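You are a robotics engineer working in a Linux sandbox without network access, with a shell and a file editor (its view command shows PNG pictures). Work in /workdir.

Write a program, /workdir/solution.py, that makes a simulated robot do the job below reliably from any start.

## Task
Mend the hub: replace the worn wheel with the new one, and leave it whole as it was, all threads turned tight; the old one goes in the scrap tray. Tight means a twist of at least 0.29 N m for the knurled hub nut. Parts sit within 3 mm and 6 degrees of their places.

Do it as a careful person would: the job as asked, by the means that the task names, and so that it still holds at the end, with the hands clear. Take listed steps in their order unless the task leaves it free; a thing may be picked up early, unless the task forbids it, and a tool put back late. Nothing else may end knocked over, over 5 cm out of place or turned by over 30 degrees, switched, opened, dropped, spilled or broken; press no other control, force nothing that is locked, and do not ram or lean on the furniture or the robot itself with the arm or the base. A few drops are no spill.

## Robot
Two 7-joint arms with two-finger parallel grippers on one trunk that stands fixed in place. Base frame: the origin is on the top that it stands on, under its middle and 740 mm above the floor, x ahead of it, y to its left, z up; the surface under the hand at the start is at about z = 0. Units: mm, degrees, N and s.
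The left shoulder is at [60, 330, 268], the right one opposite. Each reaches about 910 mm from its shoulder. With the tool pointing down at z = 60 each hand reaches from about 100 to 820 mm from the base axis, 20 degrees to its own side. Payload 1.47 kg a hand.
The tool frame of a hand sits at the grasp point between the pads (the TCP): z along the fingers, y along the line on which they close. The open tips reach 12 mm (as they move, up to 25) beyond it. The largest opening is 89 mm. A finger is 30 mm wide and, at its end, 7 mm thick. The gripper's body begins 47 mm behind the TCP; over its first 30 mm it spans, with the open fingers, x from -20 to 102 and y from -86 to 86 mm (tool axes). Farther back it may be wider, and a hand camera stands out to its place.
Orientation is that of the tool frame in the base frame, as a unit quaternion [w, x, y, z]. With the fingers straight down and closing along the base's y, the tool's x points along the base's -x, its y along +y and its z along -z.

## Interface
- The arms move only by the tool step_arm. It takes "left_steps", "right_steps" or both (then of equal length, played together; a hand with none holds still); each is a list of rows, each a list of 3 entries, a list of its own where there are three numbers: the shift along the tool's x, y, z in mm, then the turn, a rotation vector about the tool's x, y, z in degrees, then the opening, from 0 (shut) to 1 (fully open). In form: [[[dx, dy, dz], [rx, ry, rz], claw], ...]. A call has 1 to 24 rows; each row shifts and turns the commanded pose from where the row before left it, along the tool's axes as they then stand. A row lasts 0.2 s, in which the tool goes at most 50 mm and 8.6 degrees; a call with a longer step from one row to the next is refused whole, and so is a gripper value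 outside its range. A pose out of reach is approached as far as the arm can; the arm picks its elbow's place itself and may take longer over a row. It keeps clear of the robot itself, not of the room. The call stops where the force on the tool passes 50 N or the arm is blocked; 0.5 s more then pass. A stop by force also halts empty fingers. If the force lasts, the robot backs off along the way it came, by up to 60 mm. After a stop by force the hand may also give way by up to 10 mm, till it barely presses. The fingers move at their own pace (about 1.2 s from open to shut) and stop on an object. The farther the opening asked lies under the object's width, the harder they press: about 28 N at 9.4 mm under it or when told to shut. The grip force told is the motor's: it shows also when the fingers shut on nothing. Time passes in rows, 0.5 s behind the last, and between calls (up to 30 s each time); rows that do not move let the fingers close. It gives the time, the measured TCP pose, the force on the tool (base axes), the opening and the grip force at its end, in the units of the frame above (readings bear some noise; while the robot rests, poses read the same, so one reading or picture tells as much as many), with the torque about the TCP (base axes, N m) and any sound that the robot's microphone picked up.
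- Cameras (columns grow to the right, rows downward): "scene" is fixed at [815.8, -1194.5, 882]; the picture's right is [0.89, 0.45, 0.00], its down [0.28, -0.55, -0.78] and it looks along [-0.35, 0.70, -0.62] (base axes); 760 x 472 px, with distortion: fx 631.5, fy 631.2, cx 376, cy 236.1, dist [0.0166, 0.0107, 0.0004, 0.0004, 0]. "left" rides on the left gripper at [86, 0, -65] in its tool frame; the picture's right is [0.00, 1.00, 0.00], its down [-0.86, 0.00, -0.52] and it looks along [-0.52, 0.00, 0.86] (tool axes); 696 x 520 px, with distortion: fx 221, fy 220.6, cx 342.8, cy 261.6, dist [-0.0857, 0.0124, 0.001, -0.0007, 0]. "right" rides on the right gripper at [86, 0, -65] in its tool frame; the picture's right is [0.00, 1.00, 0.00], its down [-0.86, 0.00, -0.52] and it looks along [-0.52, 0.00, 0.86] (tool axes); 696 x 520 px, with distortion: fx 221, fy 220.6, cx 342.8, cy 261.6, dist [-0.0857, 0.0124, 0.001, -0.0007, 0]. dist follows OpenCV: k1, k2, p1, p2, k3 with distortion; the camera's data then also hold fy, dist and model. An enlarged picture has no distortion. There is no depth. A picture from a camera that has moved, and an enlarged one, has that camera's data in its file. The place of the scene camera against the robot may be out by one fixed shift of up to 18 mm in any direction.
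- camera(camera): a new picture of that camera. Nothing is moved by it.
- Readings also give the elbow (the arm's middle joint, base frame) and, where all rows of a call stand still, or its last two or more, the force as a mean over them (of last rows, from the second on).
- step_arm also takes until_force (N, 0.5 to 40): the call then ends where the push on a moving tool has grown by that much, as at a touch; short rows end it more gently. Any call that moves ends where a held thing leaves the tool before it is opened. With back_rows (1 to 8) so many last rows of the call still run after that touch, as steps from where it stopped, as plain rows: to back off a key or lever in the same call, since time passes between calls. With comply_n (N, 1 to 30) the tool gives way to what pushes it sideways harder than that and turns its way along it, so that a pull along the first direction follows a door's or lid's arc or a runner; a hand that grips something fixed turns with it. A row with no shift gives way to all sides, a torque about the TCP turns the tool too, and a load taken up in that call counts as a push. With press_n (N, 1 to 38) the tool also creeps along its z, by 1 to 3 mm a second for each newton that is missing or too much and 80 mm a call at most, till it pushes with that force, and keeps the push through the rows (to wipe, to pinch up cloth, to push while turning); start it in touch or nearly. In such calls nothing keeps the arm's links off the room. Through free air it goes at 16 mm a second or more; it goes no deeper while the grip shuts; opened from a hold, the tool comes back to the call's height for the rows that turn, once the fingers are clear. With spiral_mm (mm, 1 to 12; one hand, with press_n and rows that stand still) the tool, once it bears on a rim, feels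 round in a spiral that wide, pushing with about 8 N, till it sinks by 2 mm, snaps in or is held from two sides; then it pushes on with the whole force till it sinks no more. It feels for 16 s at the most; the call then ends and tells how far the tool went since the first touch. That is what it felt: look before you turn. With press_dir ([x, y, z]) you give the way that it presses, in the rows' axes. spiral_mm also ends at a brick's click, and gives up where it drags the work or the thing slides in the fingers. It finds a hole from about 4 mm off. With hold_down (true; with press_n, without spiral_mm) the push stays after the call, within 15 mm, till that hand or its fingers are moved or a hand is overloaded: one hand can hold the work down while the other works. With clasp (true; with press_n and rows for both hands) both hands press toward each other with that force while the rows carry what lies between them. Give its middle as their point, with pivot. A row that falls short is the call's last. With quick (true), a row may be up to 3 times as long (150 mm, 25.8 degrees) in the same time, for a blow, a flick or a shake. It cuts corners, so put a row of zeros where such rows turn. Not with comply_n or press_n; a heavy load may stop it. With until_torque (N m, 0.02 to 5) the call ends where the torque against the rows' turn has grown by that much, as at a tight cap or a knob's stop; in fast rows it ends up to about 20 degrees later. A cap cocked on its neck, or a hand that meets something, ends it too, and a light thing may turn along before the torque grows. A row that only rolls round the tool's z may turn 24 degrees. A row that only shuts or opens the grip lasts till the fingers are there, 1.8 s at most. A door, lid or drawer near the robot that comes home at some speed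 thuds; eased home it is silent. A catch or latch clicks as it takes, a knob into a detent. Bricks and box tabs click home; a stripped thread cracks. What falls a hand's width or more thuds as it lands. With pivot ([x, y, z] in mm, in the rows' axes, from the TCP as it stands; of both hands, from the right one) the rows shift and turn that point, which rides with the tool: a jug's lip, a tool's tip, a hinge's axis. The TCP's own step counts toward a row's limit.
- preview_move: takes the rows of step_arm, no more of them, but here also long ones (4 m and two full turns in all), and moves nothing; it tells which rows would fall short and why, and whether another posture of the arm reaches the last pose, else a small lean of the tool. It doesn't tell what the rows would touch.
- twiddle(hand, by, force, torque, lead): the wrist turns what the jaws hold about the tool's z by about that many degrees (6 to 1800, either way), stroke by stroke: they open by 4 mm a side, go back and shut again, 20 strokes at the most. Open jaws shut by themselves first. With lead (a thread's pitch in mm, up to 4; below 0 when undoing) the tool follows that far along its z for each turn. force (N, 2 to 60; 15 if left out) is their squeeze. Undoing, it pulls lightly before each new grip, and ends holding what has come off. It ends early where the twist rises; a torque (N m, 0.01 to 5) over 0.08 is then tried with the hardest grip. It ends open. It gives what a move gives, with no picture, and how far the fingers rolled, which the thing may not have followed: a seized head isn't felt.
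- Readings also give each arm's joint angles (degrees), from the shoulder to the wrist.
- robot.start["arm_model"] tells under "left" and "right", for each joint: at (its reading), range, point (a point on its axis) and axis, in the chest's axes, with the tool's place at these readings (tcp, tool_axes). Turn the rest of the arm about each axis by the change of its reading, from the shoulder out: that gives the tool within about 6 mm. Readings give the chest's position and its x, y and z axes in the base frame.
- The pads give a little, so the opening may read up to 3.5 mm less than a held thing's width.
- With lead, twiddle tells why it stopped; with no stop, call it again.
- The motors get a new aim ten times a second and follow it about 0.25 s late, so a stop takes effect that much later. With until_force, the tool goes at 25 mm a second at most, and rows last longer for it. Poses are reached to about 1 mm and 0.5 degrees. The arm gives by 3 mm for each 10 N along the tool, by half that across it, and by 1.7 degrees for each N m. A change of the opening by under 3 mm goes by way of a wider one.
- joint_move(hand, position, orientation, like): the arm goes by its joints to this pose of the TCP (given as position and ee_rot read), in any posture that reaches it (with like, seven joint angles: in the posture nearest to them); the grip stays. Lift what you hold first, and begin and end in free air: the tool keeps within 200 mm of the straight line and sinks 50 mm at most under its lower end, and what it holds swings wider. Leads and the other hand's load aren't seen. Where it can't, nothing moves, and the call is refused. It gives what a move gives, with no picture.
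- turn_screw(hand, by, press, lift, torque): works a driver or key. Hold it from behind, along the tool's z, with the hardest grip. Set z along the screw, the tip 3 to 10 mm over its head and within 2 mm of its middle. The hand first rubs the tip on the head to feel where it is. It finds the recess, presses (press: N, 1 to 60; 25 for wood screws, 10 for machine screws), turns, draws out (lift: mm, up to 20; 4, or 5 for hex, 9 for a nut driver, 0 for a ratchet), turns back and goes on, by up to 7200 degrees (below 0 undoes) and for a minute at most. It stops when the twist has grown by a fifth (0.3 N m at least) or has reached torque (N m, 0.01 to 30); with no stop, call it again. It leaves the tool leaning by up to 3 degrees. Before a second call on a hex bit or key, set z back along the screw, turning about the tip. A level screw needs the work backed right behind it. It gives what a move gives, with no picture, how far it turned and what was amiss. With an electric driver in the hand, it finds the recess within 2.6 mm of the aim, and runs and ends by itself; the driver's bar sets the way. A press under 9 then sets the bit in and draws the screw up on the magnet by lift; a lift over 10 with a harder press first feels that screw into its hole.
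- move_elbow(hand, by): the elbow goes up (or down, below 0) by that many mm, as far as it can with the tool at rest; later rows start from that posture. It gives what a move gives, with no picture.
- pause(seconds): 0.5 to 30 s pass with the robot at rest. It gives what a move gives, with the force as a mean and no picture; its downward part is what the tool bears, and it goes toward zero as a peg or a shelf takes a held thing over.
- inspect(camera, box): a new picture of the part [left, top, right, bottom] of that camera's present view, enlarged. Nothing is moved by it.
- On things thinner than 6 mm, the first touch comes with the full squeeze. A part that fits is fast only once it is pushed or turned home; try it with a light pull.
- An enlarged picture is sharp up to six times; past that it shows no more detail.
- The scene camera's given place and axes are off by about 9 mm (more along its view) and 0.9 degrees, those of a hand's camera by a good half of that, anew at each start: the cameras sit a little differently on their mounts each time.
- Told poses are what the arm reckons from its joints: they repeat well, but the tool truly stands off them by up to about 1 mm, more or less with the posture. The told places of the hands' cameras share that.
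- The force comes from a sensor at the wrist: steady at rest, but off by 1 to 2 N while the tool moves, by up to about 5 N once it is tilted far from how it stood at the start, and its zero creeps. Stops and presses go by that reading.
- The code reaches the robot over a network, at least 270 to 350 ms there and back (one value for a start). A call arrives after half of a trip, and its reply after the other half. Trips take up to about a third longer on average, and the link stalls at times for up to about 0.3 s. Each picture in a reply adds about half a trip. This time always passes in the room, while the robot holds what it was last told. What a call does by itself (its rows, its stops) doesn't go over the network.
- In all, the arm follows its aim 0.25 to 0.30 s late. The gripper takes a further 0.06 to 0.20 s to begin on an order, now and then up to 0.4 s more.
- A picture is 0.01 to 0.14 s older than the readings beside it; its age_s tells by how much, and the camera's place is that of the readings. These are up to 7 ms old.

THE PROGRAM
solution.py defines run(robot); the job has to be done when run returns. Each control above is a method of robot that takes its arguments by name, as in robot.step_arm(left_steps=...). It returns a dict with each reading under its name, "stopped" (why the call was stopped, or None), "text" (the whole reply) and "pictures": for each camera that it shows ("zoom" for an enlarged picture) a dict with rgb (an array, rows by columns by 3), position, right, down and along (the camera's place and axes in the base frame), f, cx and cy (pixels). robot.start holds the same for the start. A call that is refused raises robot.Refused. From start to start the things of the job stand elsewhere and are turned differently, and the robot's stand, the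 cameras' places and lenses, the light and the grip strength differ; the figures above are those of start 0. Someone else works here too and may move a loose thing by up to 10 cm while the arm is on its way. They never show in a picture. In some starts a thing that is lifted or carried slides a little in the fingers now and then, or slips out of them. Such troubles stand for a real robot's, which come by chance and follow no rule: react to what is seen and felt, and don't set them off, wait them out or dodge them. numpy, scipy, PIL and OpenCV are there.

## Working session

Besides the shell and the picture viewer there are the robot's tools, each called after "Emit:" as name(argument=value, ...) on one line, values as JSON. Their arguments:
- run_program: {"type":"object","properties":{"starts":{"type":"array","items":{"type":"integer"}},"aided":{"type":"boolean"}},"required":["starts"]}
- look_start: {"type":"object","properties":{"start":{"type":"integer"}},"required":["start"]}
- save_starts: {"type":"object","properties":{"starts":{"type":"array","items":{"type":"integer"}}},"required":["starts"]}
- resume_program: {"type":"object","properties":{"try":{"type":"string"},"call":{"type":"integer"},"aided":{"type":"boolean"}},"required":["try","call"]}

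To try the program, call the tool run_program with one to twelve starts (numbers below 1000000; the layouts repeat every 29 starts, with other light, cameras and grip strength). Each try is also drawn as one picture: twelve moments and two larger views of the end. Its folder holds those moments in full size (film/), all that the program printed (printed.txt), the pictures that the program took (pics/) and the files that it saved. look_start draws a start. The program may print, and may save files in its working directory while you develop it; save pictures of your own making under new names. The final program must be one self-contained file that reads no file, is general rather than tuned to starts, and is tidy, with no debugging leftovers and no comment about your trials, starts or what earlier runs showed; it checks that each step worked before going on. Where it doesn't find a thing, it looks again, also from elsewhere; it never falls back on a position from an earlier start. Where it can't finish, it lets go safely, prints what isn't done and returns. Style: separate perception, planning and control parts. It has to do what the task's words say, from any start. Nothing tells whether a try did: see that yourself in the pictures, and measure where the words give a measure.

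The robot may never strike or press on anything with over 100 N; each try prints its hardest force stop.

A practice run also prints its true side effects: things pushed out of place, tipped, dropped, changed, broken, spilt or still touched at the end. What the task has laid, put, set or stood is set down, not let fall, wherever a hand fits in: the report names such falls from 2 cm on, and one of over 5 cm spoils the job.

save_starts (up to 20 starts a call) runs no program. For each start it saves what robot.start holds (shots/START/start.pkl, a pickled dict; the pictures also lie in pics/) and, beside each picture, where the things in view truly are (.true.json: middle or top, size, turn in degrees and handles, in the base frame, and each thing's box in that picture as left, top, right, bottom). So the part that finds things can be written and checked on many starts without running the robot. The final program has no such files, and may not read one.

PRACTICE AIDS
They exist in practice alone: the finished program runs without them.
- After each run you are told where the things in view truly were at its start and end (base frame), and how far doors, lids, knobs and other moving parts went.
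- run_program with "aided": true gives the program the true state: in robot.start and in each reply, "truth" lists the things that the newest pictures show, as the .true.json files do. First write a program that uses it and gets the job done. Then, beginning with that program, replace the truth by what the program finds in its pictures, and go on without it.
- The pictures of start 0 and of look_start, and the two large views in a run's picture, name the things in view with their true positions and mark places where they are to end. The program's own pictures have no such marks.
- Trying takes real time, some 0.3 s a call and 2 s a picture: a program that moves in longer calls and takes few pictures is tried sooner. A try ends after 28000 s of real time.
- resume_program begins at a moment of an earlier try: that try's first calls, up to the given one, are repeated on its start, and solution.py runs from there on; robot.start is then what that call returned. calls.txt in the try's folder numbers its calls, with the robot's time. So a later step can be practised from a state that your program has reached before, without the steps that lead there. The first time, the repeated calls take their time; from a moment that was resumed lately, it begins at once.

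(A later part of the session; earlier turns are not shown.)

```bash
cd /workdir && cat src/h_job.py
```

```text
# =============================================================================
# The job
# =============================================================================

class Job:
    """The steps of the wheel change. Each begins by looking, so each can be tried again."""

    LOOKOUTS = {"left": vec(270, -20, 430), "right": vec(330, -400, 430)}
    WAITING = {"left": pose(vec(270, 40, 400), -50), "right": pose(vec(300, -500, 400), -35)}
    TURNED_AWAY = pose(vec(-210, -720, 420), -125)  # the helper, its shoulder out of the way
    ATTEMPTS = 8
    TWIST_AIM, TWIST_ENOUGH = 0.47, 0.38    # both leave a margin over the 0.29 asked for

    def __init__(self, robot):
        self.hands, self.room = Hands(robot), Room()
        self.planner = Planner(self.room, self.hands)
        self.cameras = {side: Camera(robot, side, self.hands) for side in SIDES}
        self.hub_by = {}            # the hub's axis as each arm reckons it
        self.sighting_error = {}    # of each small part when it is seen in the fingers
        self.flat = None            # the bearing of the spindle's flat
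        self.headings = {}          # of the hand as it parked each small part
        self.transfers = Counter()  # how often each wheel has been taken up
        self.holder = WORKER        # the hand that last took hold of a small part
        self.span = None            # that part's width between the fingers
        self.carried = None         # that part, once it has been lifted
        self.nut_twist = 0.0        # what the nut withstood when it was last tightened
        self.failures = 0           # of the present step

    # ---- getting about ------------------------------------------------------

    def travel(self, side, target=None, joints=None):
        """Bring an empty hand to a pose or a posture: straight if near, else by the joints."""
        self.hands.start_afresh(side)
        if joints is None:
            gap = np.abs(self.hands.pose(side) - target)
            if gap[:3].max() < 60 and gap[3:].max() < 20:
                if gap.max() > 1:
                    self.hands.move(side, target, settle=1)
                return
            joints = self.hands.arms[side].upright(target[None])[0][0]
        for posture in self.planner.route(side, joints):
            self.hands.swing(side, posture)

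    def stand_by(self, side, turned_away=False):
        waiting = self.TURNED_AWAY if turned_away else self.WAITING[side]
        if np.abs(self.hands.pose(side) - waiting).max() > 10:
            self.travel(side, waiting)

    def make_room_for(self, side, place):
        """Take the other arm out of the way of this hand's work at the place."""
        by_helper = level_distance(place, self.hands.arms[HELPER].shoulder) < 220
        self.stand_by(HELPER if side == WORKER else WORKER, side == WORKER and by_helper)

    def easy_heading(self, side, place):
        return bearing(place - self.hands.arms[side].shoulder)

    # ---- looking ------------------------------------------------------------

    def look_round(self):
        """See the bench from both hands, and bring the room up to date."""
        views = []
        for side in SIDES:
            for heading in (-170, -90, 0):
                self.travel(side, pose(self.LOOKOUTS[side], heading))
                views.append(self.cameras[side].whole())
        room = self.room
        room.bench = bare_bench(views)
        room.wall = find_wall(room.bench)
        room.leaflet = find_leaflet(room.bench, room.wall)
        room.tray = find_tray(views)
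        if room.tray is None:
            raise Trouble("the scrap tray isn't to be seen")
        return views

    def survey(self):
        if self.room.bench is None:
            for side in SIDES:
                self.hands.move(side, raised_to(self.hands.aims[side], self.LOOKOUTS[side][2]))
        views = self.look_round()
        self.room.forget_work()
        found, possible = {}, self.planner.both_reach(WORK_AREA.points(0.0))
        for wheel, z in ((WORN_WHEEL, WORN_WHEEL.seat), (NEW_WHEEL, REST_SEAT)):
            found[wheel] = likely_places(views, wheel, WORK_AREA, [(z, possible)], 3)
            if not found[wheel]:
                raise Trouble(f"the {wheel.name} isn't to be seen")
        self.room.rest = self.room.parts[NEW_WHEEL] = found[NEW_WHEEL][0]
        self.set_hub(found[WORN_WHEEL][self.failures // 2 % len(found[WORN_WHEEL])])
        for side in (HELPER, WORKER):
            self.calibrate(side)

    def set_hub(self, place):
        self.room.hub = at_height(place, 0.0)
        for part in (WORN_WHEEL, *SMALL_PARTS):
            self.room.parts[part] = self.room.seat_of(part)

    def calibrate(self, side):
        """Learn the camera's mount and the hub's place by seeing its wheel from four sides."""
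        camera, seat = self.cameras[side], self.room.seat_of(WORN_WHEEL)
        camera.mount = np.zeros(6)
        views, sightings = [], []
        self.make_room_for(side, seat)
        for angle, z, aside in ((135, 200, 30), (45, 310, 60), (-45, 200, 60), (-135, 310, 30)):
            self.travel(side, self.planner.best_pose(
                side, at_height(seat, z), self.easy_heading(side, seat) + angle, aside))
            views.append(camera.close_up(seat, WORN_WHEEL.radius + 22))
            sighting, share = fit_rings(views[-1], WHEEL_RINGS[:1], seat, 25)
            if share < 0.5:
                raise Trouble("the hub isn't where it seemed to be")
            sightings.append(sighting)
        mount, self.hub_by[side], misfit = fit_mount(views, sightings, WORN_WHEEL.seat)
        if misfit > 3:
            raise Trouble("the views of the hub don't agree")
        camera.mount = mount
        self.set_hub(self.hub_by[side])

    def sight(self, side, part, guess, reach=15):
        """Where the hand's camera now sees the part, near the guess; and the view."""
        view = self.cameras[side].close_up(guess + part.height * UP, part.radius + reach)
        place, self.room.facing[part] = find_part(view, part, guess, reach)
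        return place, view

    def check_still_there(self, side, part):
        place, _ = self.sight(side, part, self.room.parts[part])
        if level_distance(place, self.room.parts[part]) > 6:
            raise Trouble(f"the {part.name} has been moved")

    def look_at(self, part, guess):
        """Go over the guess and sight the part there. A camera tells distance
        least well, so the guess's height is kept if the part seems to lie at it."""
        side, wheel = self.planner.hand_for(part, guess), part in WHEELS
        above = at_height(guess, max(OVER_ALL, guess[2] + (140 if wheel else 70)))
        heading = self.headings.pop(part, self.easy_heading(side, guess) + 40 * self.failures)
        self.make_room_for(side, guess)
        aside = 45 if wheel else -50 * self.planner.is_cramped(part, guess)
        self.travel(side, self.planner.best_pose(side, above, heading, aside))
        place, view = self.sight(side, part, guess)
        if -4.5 < place[2] - guess[2] < 2.5:
            ray = place + part.height * UP - view.position
            place = place + ray * (guess[2] - place[2]) / ray[2]
        return place

    def look_at_standing(self, part, guess):
        """Bring a camera straight over the guess, and see the part stand there on its rim."""
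        side = self.planner.hand_for(part, guess)
        self.make_room_for(side, guess)
        self.travel(side, self.planner.best_pose(
            side, at_height(guess, OVER_ALL), self.easy_heading(side, guess), CAMERA_ASIDE))
        view = self.cameras[side].close_up(guess + part.radius * UP, 60)
        place, facing = find_standing(view, part, guess)
        self.room.facing[part] = -facing if facing @ self.room.facing[part] < 0 else facing
        return place

    def wider_views(self, side, place):
        """Sets of views to search in: from well above the place, then of the whole bench."""
        views = []
        for angle in (-60, 60):
            with suppress(Trouble):
                self.travel(side, self.planner.best_pose(
                    side, at_height(place, 250), self.easy_heading(side, place) + angle, 70))
            views.append(self.cameras[side].whole())
        yield views
        yield self.look_round()

    def search(self, part):
        """How and where to look for the part: where it was last, then wherever it seems to be."""
        room, last = self.room, self.room.parts[part]
        yield self.look_at if room.facing[part][2] else self.look_at_standing, last
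        grid = Grid.around(last, 450, 2)
        for views in self.wider_views(self.planner.hand_for(part, last), last):
            for guess in likely_places(views, part, grid, room.floors(part, grid), 4):
                yield self.look_at, guess
            for cells in lone_things(views, grid, part.radius) if part in SMALL_PARTS else ():
                guess = at_height(cells.mean(0), 0.0)
                if guess[0] > 0 and room.gaps(guess, (part,)) > 5:
                    yield self.look_at_standing, guess

    def locate(self, part):
        """Find the part, and leave a hand above it."""
        for look, guess in self.search(part):
            with suppress(Trouble):
                self.room.parts[part] = look(part, guess)
                return self.room.parts[part]
        raise Trouble(f"the {part.name} isn't to be found")

    def locate_tray(self):
        """Go over the tray, following it if it has been moved, and see exactly how it stands."""
        side = HELPER
        self.stand_by(WORKER)
        for _ in range(3):
            last = self.room.tray.place
            self.travel(side, self.planner.best_pose(
                side, at_height(last, 290), self.easy_heading(side, last), 40))
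            view = self.cameras[side].whole()
            tray = find_tray([view])
            if tray is None:
                self.look_round()
                continue
            self.room.tray = fit_tray(view, tray)
            if level_distance(tray.place, last) < 25:
                return
        raise Trouble("the scrap tray isn't to be found")

    # ---- the small parts ----------------------------------------------------

    def grip(self, part, squeeze=20.0):
        """Shut the fingers to this much under the part's span, and make sure of it."""
        self.hands.open_to(self.holder, self.span - squeeze)
        self.check_grip(part)

    def check_grip(self, part):
        if not -4.5 < self.hands.width(self.holder) - self.span < 2.5:
            self.carried = None
            raise Trouble(f"the {part.name} isn't in the fingers")

    def release(self):
        self.hands.open_to(self.holder, self.span + 14)
        self.carried = None

    def rise(self, side):
        """Lift an empty hand straight up, clear of everything, and open it."""
        self.hands.start_afresh(side)
        here = self.hands.aims[side]
        if here[2] < OVER_ALL - 2:
            self.hands.move(side, raised_to(here, OVER_ALL))
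        if self.hands.claws[side] < 1:
            self.hands.open_to(side, FULL_OPENING)

    def lower(self, side, target, force=4.0):
        """Go down to the pose, slowly at the last; how far above it a touch ended that."""
        near = shifted(target, 8 * UP)
        touched = self.hands.aims[side][2] > near[2] + 3 and self.hands.move(
            side, near, stride=5, until_force=10)
        if not touched:
            self.hands.move(side, target, stride=1.5, until_force=force)
        return self.hands.position(side)[2] - target[2]

    def hover(self, part, height, heading=None, **options):
        """Bring a hand just over the part; its pose for a grip at this height over the bench
        or whatever else the part lies on."""
        room = self.room
        place = room.seat_of(part) if room.is_seated(part) else room.parts[part]
        side = self.holder = self.planner.hand_for(part, place)
        self.make_room_for(side, place)
        target = self.planner.best_pose(
            side, place + height * UP, self.hands.pose(side)[3] if heading is None else heading,
            without=room.stack_at(place), **options)
        self.travel(side, raised_to(target, OVER_ALL))
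        self.hands.claws[side] = (2 * part.radius + 18) / FULL_OPENING
        self.hands.move(side, shifted(target, (part.height + 8) * UP), stride=25, settle=1)
        return target

    def close_on(self, part, target, by_faces=False):
        if self.hands.move(self.holder, target, stride=4, until_force=8):
            raise Trouble(f"the fingers met something at the {part.name}")
        self.span = part.height if by_faces else 2 * part.radius
        self.grip(part)

    def rearrange(self, part):
        """With a tilted hand, take up a part that has tumbled or is hard to get at, and leave
        it in the open. Where the grip allows, a nod gives a tumbled part a quarter turn on
        the way: from its face on to its rim, or from its rim on to its underside."""
        facing, nod = self.room.facing[part], 23.0
        height = grip_height(part) + 4 if facing[2] else part.radius + 13
        target = self.hover(part, height, bearing(facing) if facing[:2].any() else None,
                            nod=nod, aside=-8 * (facing[2] > 0), step=15 if facing[2] else 90)
        in_hand = facing @ tool_axes(target)
        self.close_on(part, target, by_faces=not facing[2] and abs(in_hand[1]) > 0.5)
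        self.lift(part)
        if facing[2] > 0:
            down = self.park(part, height, nod=min(-np.degrees(np.arcsin(in_hand[0])), nod))
        elif facing[2] < 0:
            down = self.park(part, part.radius + 2, nod=nod - 86, regrip=(0, nod))
        elif in_hand[0] > 0.5:
            down = self.park(part, 30, nod=-35)
        else:
            down = self.park(part, height, nod=nod, regrip=(bearing(facing) - target[3], nod))
        facing = tool_axes(down) @ in_hand
        self.room.facing[part] = UP if facing[2] > 0.5 else direction(bearing(facing))

    def take_hold(self, part):
        """Find a small part, lay it right if need be, and grip it round its rim."""
        for _ in range(5):
            place = self.locate(part)
            if self.room.lies_right(part) and not self.planner.is_cramped(part, place):
                target = self.hover(part, grip_height(part))
                self.check_still_there(self.holder, part)
                self.close_on(part, target)
                return
            self.rearrange(part)
        raise Trouble(f"the {part.name} won't lie right")

    def offset_in_hand(self, part):
        """Where the held part's underside is seen to be in the tool frame, and the view."""
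        side = self.holder
        place, view = self.sight(side, part, self.hands.position(side) - grip_height(part) * UP, 10)
        return (place - self.hands.position(side)) @ self.hands.axes(side), place, view

    def learn_seat(self, part):
        """With the part gripped on the spindle, note how it looks from the hand."""
        side = self.holder
        true_offset = (self.room.seat_of(part) - self.hands.position(side)) @ self.hands.axes(side)
        self.sighting_error[part] = self.offset_in_hand(part)[0] - true_offset

    def lift(self, part):
        side = self.holder
        here = self.hands.aims[side]
        clear = raised_to(here, SPINDLE_TOP + grip_height(part) + 14)
        self.carried = part
        self.hands.move(side, clear, stride=5 if level_distance(here, self.room.hub) < 15 else 15)
        self.check_grip(part)

    def pick_up(self, part):
        self.take_hold(part)
        if part not in self.sighting_error:
            self.learn_seat(part)
        heading = self.hands.aims[self.holder][3]
        on_thread = part is NUT and level_distance(self.room.parts[NUT], self.room.hub) < 5
        if on_thread:
            self.unscrew()
        self.lift(part)
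        if on_thread:
            self.roll_to(heading)

    def park(self, part, z=None, **options):
        """Set the held part down on a free piece of the bench; the hand's pose as it did."""
        side = self.holder
        *way, down = self.planner.parking_way(side, part, z or grip_height(part), **options)
        self.hands.move(side, *way, shifted(down, 18 * UP), stride=25)
        self.room.parts[part], self.headings[part] = at_height(down, 0.0), down[3]
        self.check_grip(part)
        if self.lower(side, shifted(down, -2 * UP)) > 15:
            raise Trouble(f"something lies where the {part.name} was to go")
        self.release()
        self.rise(side)
        return down

    def take_off(self, part):
        self.pick_up(part)
        self.park(part)

    def aim_at_spindle(self, part):
        """Bring the held part over the spindle; the hand's pose for it on its seat."""
        side, hands = self.holder, self.hands
        over = self.planner.best_pose(side, at_height(self.room.hub, hands.aims[side][2]),
                                      self.easy_heading(side, self.room.hub))
        clear, way = self.planner.carrying_way(side, part, over)
        if clear < 0:
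            raise Trouble(f"no clear way for the {part.name}")
        for _ in range(3):
            hands.move(side, *way, stride=25, settle=1)
            self.check_grip(part)
            offset, place, view = self.offset_in_hand(part)
            offset -= np.median(list(self.sighting_error.values()), axis=0)
            tilt, _ = fit_tilt(view, part.rings, place, hands.axes(side)[:, 1])
            if abs(tilt) > 5 or abs(offset[0]) > 8:
                raise Trouble(f"the {part.name} has slid askew in the fingers")
            hands.start_afresh(side)
            heading = hands.aims[side][3]
            if part is COLLAR:
                heading += wrapped(self.flat - find_mark(view, place))
            seated = hands.arms[side].unwound(pose(self.room.seat_of(part), heading))
            seated = shifted(seated, -tool_axes(seated) @ offset)
            way = [raised_to(seated, over[2])]
            if np.abs(way[0] - hands.aims[side]).max() < 3:
                return seated
        raise Trouble(f"the {part.name} won't stay still in the fingers")

    def slide_on(self, part, seated):
        """Take the held part down the spindle, giving way to it sideways, as far as
        its seat or its thread. Where it catches on the top, try beside that."""
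        side, hands = self.holder, self.hands
        above = shifted(seated, (SPINDLE_TOP + 3 - part.seat) * UP)
        resting = shifted(seated, THREAD_LENGTH * UP * (part is NUT))
        for aside in tries_round(1.7, rings=1):
            hands.move(side, shifted(above, aside), stride=4, settle=2)
            hands.start_afresh(side)
            hands.move(side, shifted(above, aside), settle=1)
            hands.move(side, shifted(resting, aside - 1.5 * UP), stride=1.5,
                       comply_n=1, until_force=12)
            self.check_grip(part)
            if hands.position(side)[2] - resting[2] < 2:
                return
            hands.move(side, raised_to(hands.aims[side], above[2]), stride=3, comply_n=1)
        raise Trouble(f"the {part.name} doesn't go on to the spindle")

    def put_on(self, part):
        self.pick_up(part)
        if self.holder != WORKER:
            self.park(part)
            self.pick_up(part)
        seated = self.aim_at_spindle(part)
        self.room.parts[part] = self.room.seat_of(part)
        self.slide_on(part, seated)
        self.release()
        if part is NUT:
            self.screw_on()
        self.rise(self.holder)
        if part is COLLAR:
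            self.square_collar()
        else:
            self.check_seated(part)

    def check_seated(self, part):
        self.locate(part)
        if not self.room.is_seated(part):
            raise Trouble(f"the {part.name} isn't on its seat")

    def seated_collar_mark(self):
        self.check_seated(COLLAR)
        seat = self.room.seat_of(COLLAR)
        place, view = self.sight(self.planner.hand_for(COLLAR, seat), COLLAR, seat)
        return find_mark(view, place)

    def note_flat(self):
        self.flat = self.seated_collar_mark()

    def square_collar(self):
        """The collar has some play on the spindle's flat: turn it till it sits as it did."""
        for tolerance in (2.0, 3.0, 4.0):
            off = wrapped(self.flat - self.seated_collar_mark())
            if abs(off) < tolerance:
                return
            self.take_hold(COLLAR)
            self.roll_to(self.hands.aims[self.holder][3] + off, settle=2)
            self.release()
            self.rise(self.holder)
        raise Trouble("the collar doesn't sit square")

    # ---- the thread ---------------------------------------------------------

    def roll_to(self, heading, on_thread=False, turning=23.5, **options):
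        """Roll the working hand over the hub, rising and sinking with the thread if asked."""
        here = self.hands.aims[self.holder]
        lead = on_thread * PITCH * (heading - here[3]) / 360
        return self.hands.move(self.holder, pose(at_height(self.room.hub, here[2] + lead), heading),
                               turning=turning, **options)

    def regrip_nut(self, heading, squeeze=20.0):
        self.release()
        self.roll_to(heading, settle=1)
        self.grip(NUT, squeeze)

    def nut_is_caught(self):
        """Whether the thread keeps the hand from rising at a light pull."""
        side, hands = self.holder, self.hands
        here, before = hands.aims[side], hands.position(side)[2]
        hands.move(side, shifted(here, 5 * UP), stride=2, settle=2)
        caught = hands.position(side)[2] - before < 2.2
        if caught:
            hands.move(side, here)
        return caught

    def unscrew(self):
        low, high = self.planner.stroke(self.holder)
        for _ in range(int(8 * 360 / max(high - low, 90))):
            self.regrip_nut(low)
            self.roll_to(high, on_thread=True)
            if not self.nut_is_caught():
                return
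        raise Trouble("the nut doesn't come off")

    def screw_on(self):
        """Run the nut down with an easy grip till it is snug, then tighten it."""
        low, high = self.planner.stroke(self.holder)
        for _ in range(3 + int(6 * 360 / max(high - low, 90))):
            self.regrip_nut(high, squeeze=6.0)
            snug = self.roll_to(low, on_thread=True, until_torque=0.2)
            if snug and self.tighten(min((low + high) / 2 + 30, high)):
                return
        raise Trouble("the nut doesn't come tight")

    def tighten(self, heading):
        """Turn the nut on in short steps; whether it is tight. The fingers bear unevenly on
        the knurl, but never with more twist than the nut withstands: the highest reading counts."""
        self.regrip_nut(heading)
        self.nut_twist = 0.0
        for step in range(1, 26):
            self.roll_to(heading - 2.0 * step, on_thread=True, settle=2)
            self.nut_twist = max(self.nut_twist, self.hands.twist(self.holder))
            if self.nut_twist > self.TWIST_AIM:
                break
        self.release()
        return self.nut_twist > self.TWIST_ENOUGH

    # ---- the wheels ---------------------------------------------------------

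    def join_hands(self, clasp, end):
        """Bring both hands to one end of the way; whether the robot agrees to all of it."""
        try:
            self.part_hands()
            for side in SIDES:
                self.travel(side, joints=clasp.joints[side][end])
        except Trouble:
            return False
        pairs = [clasp_poses(station, -Hold.GIVE * Hold.PUSH) for station in clasp.stations]
        return self.hands.both_can_reach(pairs[end:]) and self.hands.both_can_reach(pairs[end::-1])

    def part_hands(self):
        with suppress(Trouble):
            self.stand_by(HELPER)
        for side in SIDES:
            self.stand_by(side)
            self.rise(side)

    def carry_wheel(self, wheel, play):
        """Take the wheel between both hands to where it belongs, which has this much play.
        The hands meet and part at the hub's end of the way, where there is most room."""
        end = 1 if wheel is WORN_WHEEL else -2
        clasps, tried = self.planner.clasps(wheel)[:6], self.transfers[wheel]
        for clasp in clasps[tried:] + clasps[:tried]:
            if self.join_hands(clasp, end):
                break
        else:
            raise Trouble(f"the hands find no way with the {wheel.name}")
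        start, *way, goal = clasp.stations
        if start[4]:
            self.hands.open_to("left", 0)
        hold = Hold(self.hands, way, clasp.stations[end])
        try:
            hold.go(*hold.way_to(start), stride=20)
            self.check_still_there(HELPER, wheel)
            self.transfers[wheel] += 1
            hold.transfer(start, goal, play)
        finally:
            ends = [at[:3] for at in (goal, start) if level_distance(at, hold.station) < 25]
            self.room.parts[wheel] = ends[0] if ends else at_height(hold.station, 0.0)
            hold.release()
            hold.go(*hold.way_to(clasp.stations[end]), stride=20)
            self.part_hands()

    def wheel_is_scrapped(self):
        along, across, z = self.room.tray.local(self.locate(WORN_WHEEL))
        return max(abs(along), abs(across)) < 40 and z < TRAY_FLOOR + 5

    def scrap_wheel(self):
        self.locate_tray()
        if self.failures and self.wheel_is_scrapped():
            return
        self.carry_wheel(WORN_WHEEL, play=5.0)
        if not self.wheel_is_scrapped():
            raise Trouble("the worn wheel doesn't lie in the tray")

    def fit_wheel(self):
        self.locate(NEW_WHEEL)
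        self.carry_wheel(NEW_WHEEL, play=1.5)
        self.check_seated(NEW_WHEEL)

    # ---- the whole ----------------------------------------------------------

    def let_go(self):
        """After trouble: set down what is carried, and get both hands open and clear."""
        for side in SIDES:
            self.hands.start_afresh(side)
        if self.carried is not None:
            with suppress(Trouble):
                self.check_grip(self.carried)
                self.lift(self.carried)
                self.park(self.carried)
        if self.carried is not None:
            with suppress(Trouble):
                self.lower(self.holder, raised_to(self.hands.aims[self.holder], 20))
        self.carried = None
        for side in SIDES:
            with suppress(Trouble):
                if 20 < self.hands.width(side) < 80:
                    self.hands.open_to(side, self.hands.width(side) + 12)
                self.rise(side)

    def attempt(self, step):
        """Try a step till it works; whether it did."""
        for self.failures in range(self.ATTEMPTS):
            try:
                step()
                return True
            except Trouble as trouble:
                print(f"Trouble: {trouble}.")
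                self.let_go()
        return False

    def steps(self):
        return [("look over the bench", self.survey),
                ("take off the hub nut", partial(self.take_off, NUT)),
                ("see how the keyed collar sits", self.note_flat),
                ("take off the keyed collar", partial(self.take_off, COLLAR)),
                ("take off the outer flange", partial(self.take_off, FLANGE)),
                ("put the worn wheel in the scrap tray", self.scrap_wheel),
                ("fit the new wheel", self.fit_wheel),
                ("refit the outer flange", partial(self.put_on, FLANGE)),
                ("refit the keyed collar", partial(self.put_on, COLLAR)),
                ("refit and tighten the hub nut", partial(self.put_on, NUT)),
                ("take the hands away", self.part_hands)]


def run(robot):
    job = Job(robot)
    steps = job.steps()
    while steps and job.attempt(steps[0][1]):
        del steps[0]
    if steps:
        print("Not done:", "; ".join(name for name, _ in steps))
    else:
        print(f"The wheel is changed, and the nut is tight at {job.nut_twist:.2f} N m.")
```

```bash
cd /workdir && sed -n 170,215p runs/048_start70/log.txt | cut -c1-260
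```

```text
154 312.8 join r[318.9 -370.4 172.2] h-8.9 F[0. 0.4 0.5] T-0.01 w88.8 
  -> fit_rings  [ 361.4 -375.9    3.7] 1.00
  -> locate worn wheel [ 361.5 -375.9    4. ]
== fit_wheel 
156 318.0 join r[150. -80. 220.5] h35.7 F[0. 0.5 0.3] T-0.02 w88.8 
157 320.6 join r[22.4 101.4 250.2] h27.0 F[-0.1 0.5 0.3] T-0.02 w88.8 
159 324.3 join r[80.7 64. 249.9] h86.9 F[-0.5 0.6 0.5] T0.0 w88.8 
  -> likely_places new wheel [array([ 80., 138.,  56.]), array([-76., -88.,   0.])]
161 327.6 step r[77.5 93.3 195.9] h87.6 F[-0.1 0.5 0.5] T-0.01 w88.8 
  -> fit_rings  [ 80.8 138.7  55.4] 1.00
  -> locate new wheel [ 80.8 138.8  56. ]
  -> clasps new wheel 5.1 [ 80.8 138.8  56.  -19.6  15.    0. ] [ 237.3 -130.    66.   -19.6   15.     0. ]
  !! fit_wheel  the hands find no way with the new wheel
== let_go 
== fit_wheel 
163 339.4 step r[74.9 93.8 196. ] h82.7 F[0.1 0.2 0.4] T-0.02 w88.8 
  -> fit_rings  [ 80.8 138.7  55.3] 1.00
  -> locate new wheel [ 80.8 138.9  56. ]
  -> clasps new wheel 5.2 [ 80.8 138.9  56.  -19.6  15.    0. ] [ 237.3 -130.    66.   -19.6   15.     0. ]
165 345.1 join r[149.8 -160. 219.8] h59.0 F[0. 0.2 0.4] T-0.01 w88.8 
166 348.0 join r[299.4 -500.2 400.6] h-34.9 F[-0.1 0.3 0.4] T-0.02 w88.8 
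167 351.3 join l[322.1 -160.4 153.4] h70.3 F[-0.3 0.2 0. ] T0.01 w88.8 
168 354.9 join r[150. -240.2 319.9] h126.9 F[0.1 0.6 0. ] T-0.02 w88.8 
169 356.9 join r[164.4 -103.9 138.9] h160.4 F[0. 0.3 0.4] T-0.02 w88.8 
170 prev  every row is in reach
171 prev  every row is in reach
172 359.8 step l[321.9 -160.3 153.4] h70.2 F[-0.2 0.1 0. ] T0.01 w0.0 
173 365.5 step l[166.2 109.3 152.5] h70.5 F[-0.1 0.6 -0.3] T0.02 w0.0 r[8.4 165.3 140.1] h160.4 F[-0.2 0.5 0.4] T-0.02 w88.8 
174 366.6 step l[166.2 109.2 152.5] h70.5 F[0.1 0.5 -0.3] T0.03 w0.0 r[8.5 165.2 140.1] h160.4 F[-0.3 0.4 0.4] T-0.01 w88.8 
  -> fit_rings  [ 81.5 138.4  54.8] 0.84
176 369.5 step l[169.1 108.2 104.8] h70.5 F[-0.1 0.1 -0.5] T0.01 w0.0 r[5.4 166.3 92.2] h160.4 F[-0.2 0.6 0.4] T-0.01 w88.8 
177 372.2 step l[169.4 108.2 83.3] h70.5 F[-0.1 -0.1 -0.2] T0.01 w0.0 r[5.6 166.7 70.3] h160.4 F[-0.2 0.4 0.6] T-0.01 w88.8 {'until_force': 8} 
178 374.5 step l[162.9 110. 83.1] h70.5 F[4.5 -0.1 -1.1] T0.04 w0.0 r[11.1 164.3 70.1] h160.2 F[-4. 0.9 -0.3] T-0.19 w88.8 
179 376.2 step l[162.5 110.7 83.2] h70.6 F[7.2 -0.5 -1.3] T0.05 w0.0 r[11.1 163.6 70.2] h160.1 F[-6.7 1. -0.4] T-0.31 w88.8 
180 378.1 step l[161.4 110.6 84.3] h70.8 F[11. -1.3 -1.8] T0.06 w0.0 r[10.5 162.3 69.8] h160.1 F[-10.8 2.1 -1. ] T-0.37 w88.8 
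181 379.8 step l[161. 110.4 85.6] h70.9 F[13.6 -4.3 -2. ] T0.1 w0.0 r[10.4 161.9 70.1] h160.1 F[-12.8 5.1 -2.2] T-0.11 w89.2 
182 381.5 step l[160.8 110.3 86. ] h70.9 F[16.3 -4.5 -2.1] T0.12 w0.0 r[10.4 161.4 70. ] h160.0 F[-15.3 5.6 -2.1] T-0.14 w89.2 
183 383.2 step l[160.7 110.8 85.7] h70.9 F[15.6 -5.3 -2.1] T0.13 w0.0 r[10.1 161.5 69.9] h160.2 F[-15.7 5.8 -2.2] T-0.05 w89.2 
184 385.1 step l[160.9 110.8 88.9] h70.9 F[16.1 -5.5 -2.2] T0.13 w0.0 r[10.4 161.7 72.8] h160.2 F[-16.6 6.1 -2.5] T-0.09 w89.2 
185 387.1 step l[161.1 110.9 92.2] h71.0 F[16.6 -5.5 -1.7] T0.13 w0.0 r[10.7 161.7 76.8] h160.2 F[-16.7 6.1 -2.7] T-0.1 w89.2 
186 389.7 step l[161. 111.1 100.2] h71.0 F[16.6 -5.7 -2.2] T0.13 w0.0 r[10.3 161.9 85.3] h160.2 F[-17. 6.2 -2.4] T-0.07 w89.2 
187 392.9 step l[160. 111.3 153.6] h71.0 F[17.5 -7.2 -2.1] T0.15 w0.0 r[9.2 160.8 138.7] h160.7 F[-18. 7.6 -2.4] T0.08 w89.2 
188 395.4 step l[185.1 72.9 153.2] h71.2 F[18.4 -5.4 -2.2] T0.12 w0.0 r[34.8 124.4 137.4] h159.9 F[-18.6 5.6 -2.4] T-0.27 w89.2 
189 398.5 step l[231.8 -3.9 153.9] h71.4 F[18.8 -6.1 -2.2] T0.13 w0.0 r[82.2 48.2 137.2] h159.5 F[-19.1 6.4 -2.6] T-0.17 w89.2 
190 401.6 step l[276. -80.6 154.8] h71.4 F[18.3 -7.1 -2.2] T0.16 w0.0 r[126.8 -28.6 136.3] h159.4 F[-18.6 7.5 -2.4] T0.02 w89.2 
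191 404.7 step l[319.3 -157.5 154.3] h71.3 F[16.8 -8.3 -2.2] T0.16 w0.0 r[169.4 -106.3 137.2] h159.6 F[-17.4 8.5 -2.5] T0.22 w89.2 
```

```bash
cd /workdir && cat src/a_base.py src/c_arm.py src/d_room.py
```

```text
"""Change the wheel on the hub.

One hand undoes the nut and parks it, the keyed collar and the flange on the
bench. A wheel is wider than a gripper opens, so both hands clasp it by the
rim: the worn one goes to the scrap tray, the new one on to the hub. The small
parts go back in their order, and the nut is turned tight against the wrist's
sensor.

Sections: geometry, perception, planning, control, the job.
Units: mm, degrees, N and N m; everything is in the base frame unless noted.
"""
from collections import Counter
from contextlib import suppress
from dataclasses import dataclass
from functools import partial
from itertools import product

import cv2
import numpy as np
from scipy import ndimage
from scipy.optimize import least_squares, minimize
from scipy.spatial.transform import Rotation


# =============================================================================
# Geometry
# =============================================================================

@dataclass(frozen=True)
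class Part:
    """A ring-shaped part. seat is the height of its underside on the hub; rings
    are the circles that show on it, each a radius and a height."""
    name: str
    radius: float
    height: float
    seat: float
    rings: tuple


WHEEL_RINGS = ((74.75, 13), (34, 13), (17.25, 13))
NEW_WHEEL = Part("new wheel", 75.0, 13.0, 66.0, WHEEL_RINGS)
WORN_WHEEL = Part("worn wheel", 75.0, 13.0, 66.0, WHEEL_RINGS)
FLANGE = Part("outer flange", 29.0, 14.0, 79.0, ((28, 14), (29, 13), (11.2, 14)))
COLLAR = Part("keyed collar", 22.0, 10.0, 93.0, ((21.35, 10), (22.15, 9.2), (11.3, 10)))
NUT = Part("hub nut", 24.0, 19.0, 103.0, ((23.4, 19), (10.5, 19)))
NUT_UNDERSIDE = ((23.4, 14), (16.4, 19), (10.5, 19))    # its rings when its boss is uppermost
WHEELS, SMALL_PARTS = (NEW_WHEEL, WORN_WHEEL), (NUT, COLLAR, FLANGE)

SPINDLE_TOP = 113.0
REST_SEAT = 56.0            # underside of the new wheel on its rest
HUB_SHAPE = ((78, 14), (32, 66), (11, SPINDLE_TOP))     # radius and top of each step
REST_SHAPE = ((52, REST_SEAT), (16, 65))
TRAY_SIZE = (220.0, 210.0)
TRAY_RIM, TRAY_FLOOR = 26.0, 4.0
LEAFLET_SIZE = (420.0, 193.0, 265.0)
LEAFLET_LEAN = 135.0        # how far its top stands behind its foot
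PITCH, THREAD_LENGTH = 1.5, 6.6
FULL_OPENING = 88.8
CAMERA_ASIDE = 86.0         # of a hand's TCP
WHEEL_CARRIED_AT = SPINDLE_TOP + 13
OVER_ALL = 172.0            # a TCP this high passes over the hub
SIDES = ("left", "right")
WORKER, HELPER = SIDES      # the left hand has the most room at the hub
UP = np.array([0.0, 0.0, 1.0])


@dataclass(frozen=True)
class Placed:
    """Where a thing stands and how it is turned."""
    place: np.ndarray
    angle: float

    def local(self, points):
        """The points' distances along the angle's bearing, across it and upward."""
        return np.moveaxis((points - self.place) @ turn(UP * self.angle), -1, 0)


class Trouble(Exception):
    """A step that did not work."""


class OutOfReach(Trouble):
    """A move in which an arm fell short."""


def vec(*values):
    return np.array(values, float)


def at_height(point, z):
    return vec(point[0], point[1], z)


def direction(angle):
    """Level unit vector(s) at this bearing."""
    angle = np.radians(angle)
    return np.stack([np.cos(angle), np.sin(angle), np.zeros_like(angle)], -1)


def bearing(vector):
    return float(np.degrees(np.arctan2(vector[1], vector[0])))


def wrapped(angle):
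    return (angle + 180.0) % 360.0 - 180.0


def level_distance(a, b):
    return np.hypot(a[..., 0] - b[..., 0], a[..., 1] - b[..., 1])


def tries_round(spacing, rings):
    """Level shifts to try in turn: none, then ever wider rings of them."""
    yield np.zeros(3)
    for ring in range(1, rings + 1):
        yield from ring * spacing * direction(np.arange(0, 360, 60 / ring))


def turn(rotation_vectors):
    return Rotation.from_rotvec(rotation_vectors, degrees=True).as_matrix()


def pose(point, heading, lean=0.0, nod=0.0):
    """A hand's pose: the TCP, the bearing of its x (the camera's side), how far
    it leans about that, and how far it nods with the camera downward."""
    return vec(*point[:3], heading, lean, nod)


def shifted(hand_pose, shift):
    return hand_pose + vec(*shift, 0, 0, 0)


def raised_to(hand_pose, z):
    return pose(at_height(hand_pose, z), *hand_pose[3:])


def divided(poses, stride, turning):
    """The poses after the first, with as many between them as the steps' sizes ask for."""
    path = []
    for a, b in zip(poses, poses[1:]):
        count = max(np.linalg.norm((b - a)[..., :3], axis=-1).max() / stride,
                    np.linalg.norm((b - a)[..., 3:], axis=-1).max() / turning)
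        path += list(np.linspace(a, b, int(count) + 2)[1:])
    return path


def tool_axes(poses):
    """The tool's x, y and z as columns, for one pose or many."""
    heading, lean, nod = poses[..., 3:4], poses[..., 4:5], poses[..., 5:6]
    return turn(heading * UP) @ turn(lean * [1, 0, 0] + nod * [0, 1, 0]) @ np.diag([1, -1, -1])


def tip_reach(opening):
    """How far the fingertips stand beyond the TCP; they swing on 55 mm links."""
    return float(np.sqrt(55.0 ** 2 - (opening / 2 - 8.9) ** 2) - 30.0)


def grip_height(part):
    """The TCP's height over a small part's underside, with the tips just clear of it."""
    return tip_reach(2 * part.radius) + 2.0


def clasp_poses(station, gap=0.0):
    """Both hands' poses, each this far off touching a wheel's rim. A station is the middle
    of the wheel's underside, the bearing from it of the left hand, and that hand's lean.

    An upright hand is open and cradles the rim with the edges of its two fingers.
    For more reach the left one leans away instead, and pushes with its shut tips."""
    place, (angle, lean) = station[:3], station[3:5]
    outward = direction(angle)
    left, right = (pose(place + way * (74.3 + gap) * outward + 12.5 * UP, angle + 90 - 90 * way)
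                   for way in (1, -1))
    if lean:
        left = pose(place + (74.0 + gap) * outward + 6.0 * UP, angle + 90, lean)
        left = shifted(left, -tool_axes(left) @ vec(0, -7, tip_reach(0)))
    return np.array([left, right])


# =============================================================================
# Planning
# =============================================================================

class Arm:
    """Kinematics and bulk of one arm, for many postures at once."""

    STRETCH = 642.0     # from the shoulder to the wrist, at most
    # Spheres round the hand: centre in the tool frame, and radius.
    PALM = [[0, 0, -200, 44], [0, 0, -155, 44], [0, 0, -118, 48], [-36, 0, -110, 26],
            [0, 28, -78, 31], [0, -28, -78, 31], [92, 0, -72, 24], [60, 0, -100, 14]]
    OPEN_FINGER = [[0, 65, -60, 22], [0, 56, -28, 18], [0, 48, -2, 15]]
    SHUT_FINGER = [[0, 30, -48, 22], [0, 12, -16, 18], [0, 0, 10, 15]]

    def __init__(self, side, start):
        model = start["arm_model"][side]
        chest, axes = np.array(start["chest position"]), np.array(start["chest axes"])
        self.mirror = 1.0 if side == "right" else -1.0
        self.zero = np.array(model["at"], float)
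        self.limits = np.array(model["range"], float)
        self.points = chest + np.array(model["point"]) @ axes
        self.axes = np.array(model["axis"]) @ axes
        self.axes /= np.linalg.norm(self.axes, axis=1, keepdims=True)
        self.tcp = chest + np.array(model["tcp"]) @ axes
        self.tool = (np.array(model["tool_axes"]) @ axes).T
        self.shoulder = self.points[1]

    def frames(self, joints):
        """TCP, tool axes, and each joint's point and axis."""
        rotation = np.tile(np.eye(3), (len(joints), 1, 1))
        offset = np.zeros((len(joints), 3))
        points, axes = [], []
        for point, axis, angle in zip(self.points, self.axes, (joints - self.zero).T):
            points.append(rotation @ point + offset)
            axes.append(rotation @ axis)
            rotation = rotation @ turn(angle[:, None] * axis)
            offset = points[-1] - rotation @ point
        return (rotation @ self.tcp + offset, rotation @ self.tool,
                np.stack(points, 1), np.stack(axes, 1))

    def unwound(self, poses):
        """The poses with their headings counted within the wrist's one turn."""
        poses = np.array(poses, float)
        out = poses[..., :2] - self.shoulder[:2]
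        middle = np.degrees(np.arctan2(out[..., 1], out[..., 0]))
        poses[..., 3] = middle + wrapped(poses[..., 3] - middle)
        return poses

    def step_toward(self, joints, poses):
        """The least change of the joints that goes to the poses, and the gap before it."""
        tcp, tool, points, axes = self.frames(joints)
        twist = Rotation.from_matrix(tool_axes(poses) @ tool.swapaxes(1, 2)).as_rotvec()
        error = np.hstack([(poses[:, :3] - tcp) / 1000, twist])
        rates = np.concatenate([np.cross(axes, tcp[:, None] - points) / 1000, axes], 2)
        normal = rates.swapaxes(1, 2) @ rates + 1e-4 * np.eye(6)
        change = (rates @ np.linalg.solve(normal, error[..., None]))[..., 0]
        return joints + np.degrees(change), 1000 * np.linalg.norm(error[:, :3], axis=1)

    def postures(self, joints, start, poses, steps=12):
        """The joints at each of the poses, come to straight from start, and their misses."""
        joints = np.broadcast_to(joints, (len(poses), 7))
        for share in np.minimum(np.arange(1, steps + 3) / steps, 1):
            joints, miss = self.step_toward(joints, start + (poses - start) * share)
        return joints, miss

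    def upright(self, poses, swivel=0.0):
        """The joints at poses near one another, and their misses, with the elbow
        up: the upper arm is rolled out of the upright plane by swivel alone."""
        middle = poses[:, :3].mean(0)
        out = bearing(middle - self.shoulder)
        joints = vec(self.mirror * out, 0, 0, 120, 0, 60, 0)
        start = pose(self.frames(joints[None])[0][0], out)
        joints, miss = self.postures(joints, start, self.unwound(poses))
        for settling in np.arange(10) < 8:
            joints[:, 2] += settling * np.clip(swivel - joints[:, 2], -15, 15)
            joints, miss = self.step_toward(joints, poses)
        return joints, miss

    def follow(self, joints, path):
        """The joints along one finely divided path, and their misses."""
        joints, passed, misses = joints[None], [], []
        for target in path:
            for _ in range(3):
                joints, miss = self.step_toward(joints, target[None])
            passed.append(joints[0])
            misses.append(miss[0])
        return np.array(passed), np.array(misses)

    def spheres(self, joints, shut=False):
        """Centres and radii of spheres that cover the moving links; the hand's come last."""
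        tcp, tool, points, axes = self.frames(joints)
        shoulder, elbow, wrist = points[:, 1], points[:, 3], points[:, 4]
        upper, fore = self.mirror * axes[:, 2], self.mirror * axes[:, 4]
        crook = wrist - fore * np.sum((wrist - elbow) * fore, 1, keepdims=True)
        by_shoulder, by_elbow = self.mirror * axes[:, 1], -self.mirror * axes[:, 3]
        by_wrist = -self.mirror * axes[:, 5]
        links = [
            (shoulder + 90 * by_shoulder, 52), (shoulder + 90 * by_shoulder + 60 * upper, 50),
            (shoulder + 85 * by_shoulder + 120 * upper, 52), (shoulder + 130 * upper, 52),
            (shoulder + 200 * upper, 46), (shoulder + 260 * upper, 48),
            (elbow, 48), (elbow + 85 * by_elbow, 48),
            ((elbow + crook) / 2 + 40 * fore + 100 * by_elbow, 42),
            (crook + 90 * fore + 85 * by_elbow, 45), (crook + 100 * fore, 48),
            (crook + 165 * fore, 43), (crook + 230 * fore, 43),
            (crook + 245 * fore + 65 * by_wrist, 42), (wrist - 50 * fore + 75 * by_wrist, 38),
            (wrist + 65 * by_wrist, 42), (wrist, 42), (points[:, 6] - 90 * tool[..., 2], 45)]
        finger = np.array(self.SHUT_FINGER if shut else self.OPEN_FINGER)
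        hand = np.vstack([self.PALM, finger, finger * [1, -1, 1, 1]])
        centres = np.concatenate([np.stack([centre for centre, _ in links], 1),
                                  tcp[:, None] + hand[:, :3] @ tool.swapaxes(1, 2)], 1)
        return centres, np.r_[[radius for _, radius in links], hand[:, 3]]

    def play(self, joints):
        """How far each posture is from the joints' ends and from full stretch, as a length."""
        ends = np.minimum(joints - self.limits[:, 0], self.limits[:, 1] - joints)
        stretch = np.linalg.norm(self.frames(joints)[2][:, 4] - self.shoulder, axis=1)
        return np.minimum((ends * [2, 2, 2, 20, 2, 2, 1]).min(1), self.STRETCH - stretch)


def gap_to_post(points, centre, radius, top):
    aside = np.hypot(points[..., 0] - centre[0], points[..., 1] - centre[1]) - radius
    return np.hypot(np.maximum(aside, 0), np.maximum(points[..., 2] - top, 0))


def gap_to_mast(points):
    """The robot's own mast: a round foot, and a pole that leans back from it."""
    pole = np.hypot(0.97 * (points[..., 0] - 18 + 0.257 * points[..., 2]), points[..., 1]) - 24
    return np.minimum(pole, gap_to_post(points, (0, 0), 48, 48))


class Room:
    """What stands round the robot, as it was last seen."""

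    def __init__(self):
        self.bench = self.wall = self.leaflet = self.tray = self.hub = self.rest = None
        self.parts = {}     # the point on which each part stands, under its middle
        self.facing = dict.fromkeys(WHEELS + SMALL_PARTS, UP)   # the way that each one's top faces

    def forget_work(self):
        self.hub = self.rest = None
        self.parts.clear()

    def gaps(self, points, without=()):
        """The distance from each point to the nearest thing, some parts or "tray" left out."""
        gaps = [gap_to_mast(points)]
        gaps += [gap_to_post(points, place, part.radius, place[2] + part.height)
                 for part, place in self.parts.items() if part not in without]
        if self.hub is not None:
            gaps += [gap_to_post(points, self.hub, *size) for size in HUB_SHAPE]
        if self.rest is not None:
            gaps += [gap_to_post(points, self.rest, *size) for size in REST_SHAPE]
        if self.wall is not None:
            gaps.append(self.wall[1] - 15 - points @ self.wall[0])
        if self.leaflet is not None:
            width, depth, height = LEAFLET_SIZE
            back, side, z = self.leaflet.local(points)
            face = (z * LEAFLET_LEAN - back * height) / np.hypot(LEAFLET_LEAN, height)
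            off = np.maximum.reduce([face, back - depth, z - height, 0 * z])
            gaps.append(np.hypot(np.maximum(abs(side) - width / 2 - 8, 0), off) - 5)
        if self.tray is not None and "tray" not in without:
            along, across, z = self.tray.local(points)
            rim = np.maximum(abs(along) - TRAY_SIZE[0] / 2, abs(across) - TRAY_SIZE[1] / 2)
            gaps.append(np.hypot(rim + 2, np.maximum(z - TRAY_RIM, 0)) - 2)
        return np.minimum.reduce(gaps)

    def gap_round(self, part, places, without):
        """The least gap between the things and the part's underside at these places."""
        radii = part.radius * np.array([0.3, 0.65, 1.0])[:, None, None, None]
        return self.gaps(places[:, None] + radii * direction(np.arange(0, 360, 20)), without).min()

    def seat_of(self, part):
        return at_height(self.hub, part.seat)

    def is_seated(self, part):
        return (np.linalg.norm(self.parts[part] - self.seat_of(part)) < 3
                and self.lies_right(part))

    def lies_right(self, part):
        return self.facing[part][2] > 0.99

    def stack_at(self, place):
        """The parts that lie over or under the place."""
        return [part for part, at in self.parts.items() if level_distance(at, place) < part.radius]

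    def floors(self, part, grid):
        """The heights at which the part may have come to lie, each with its places on the grid:
        the bench and the tray, the wheels' tops and the spindle."""
        tops = [(self.parts[wheel] + wheel.height * UP, wheel.radius + 5)
                for wheel in WHEELS if wheel is not part]
        tops += [(self.seat_of(part), 12), (at_height(self.hub, SPINDLE_TOP - 3), 12)]
        if part is NEW_WHEEL:
            tops.append((self.rest, 150))
        return [(0.0, self.gaps(grid.points(0.0), (*self.parts, "tray")) > 5),
                *((middle[2], level_distance(grid.xy, middle) < radius) for middle, radius in tops)]

    def free_places(self, radius, spacing):
        """Places on the bench with bare top for this far round them."""
        bare = ndimage.distance_transform_edt(self.bench > 0) * WORK_AREA.step
        skip = round(spacing / WORK_AREA.step)
        places = WORK_AREA.points(0.0)[::skip, ::skip][bare[::skip, ::skip] > radius]
        return places[self.gaps(places) > radius]
```

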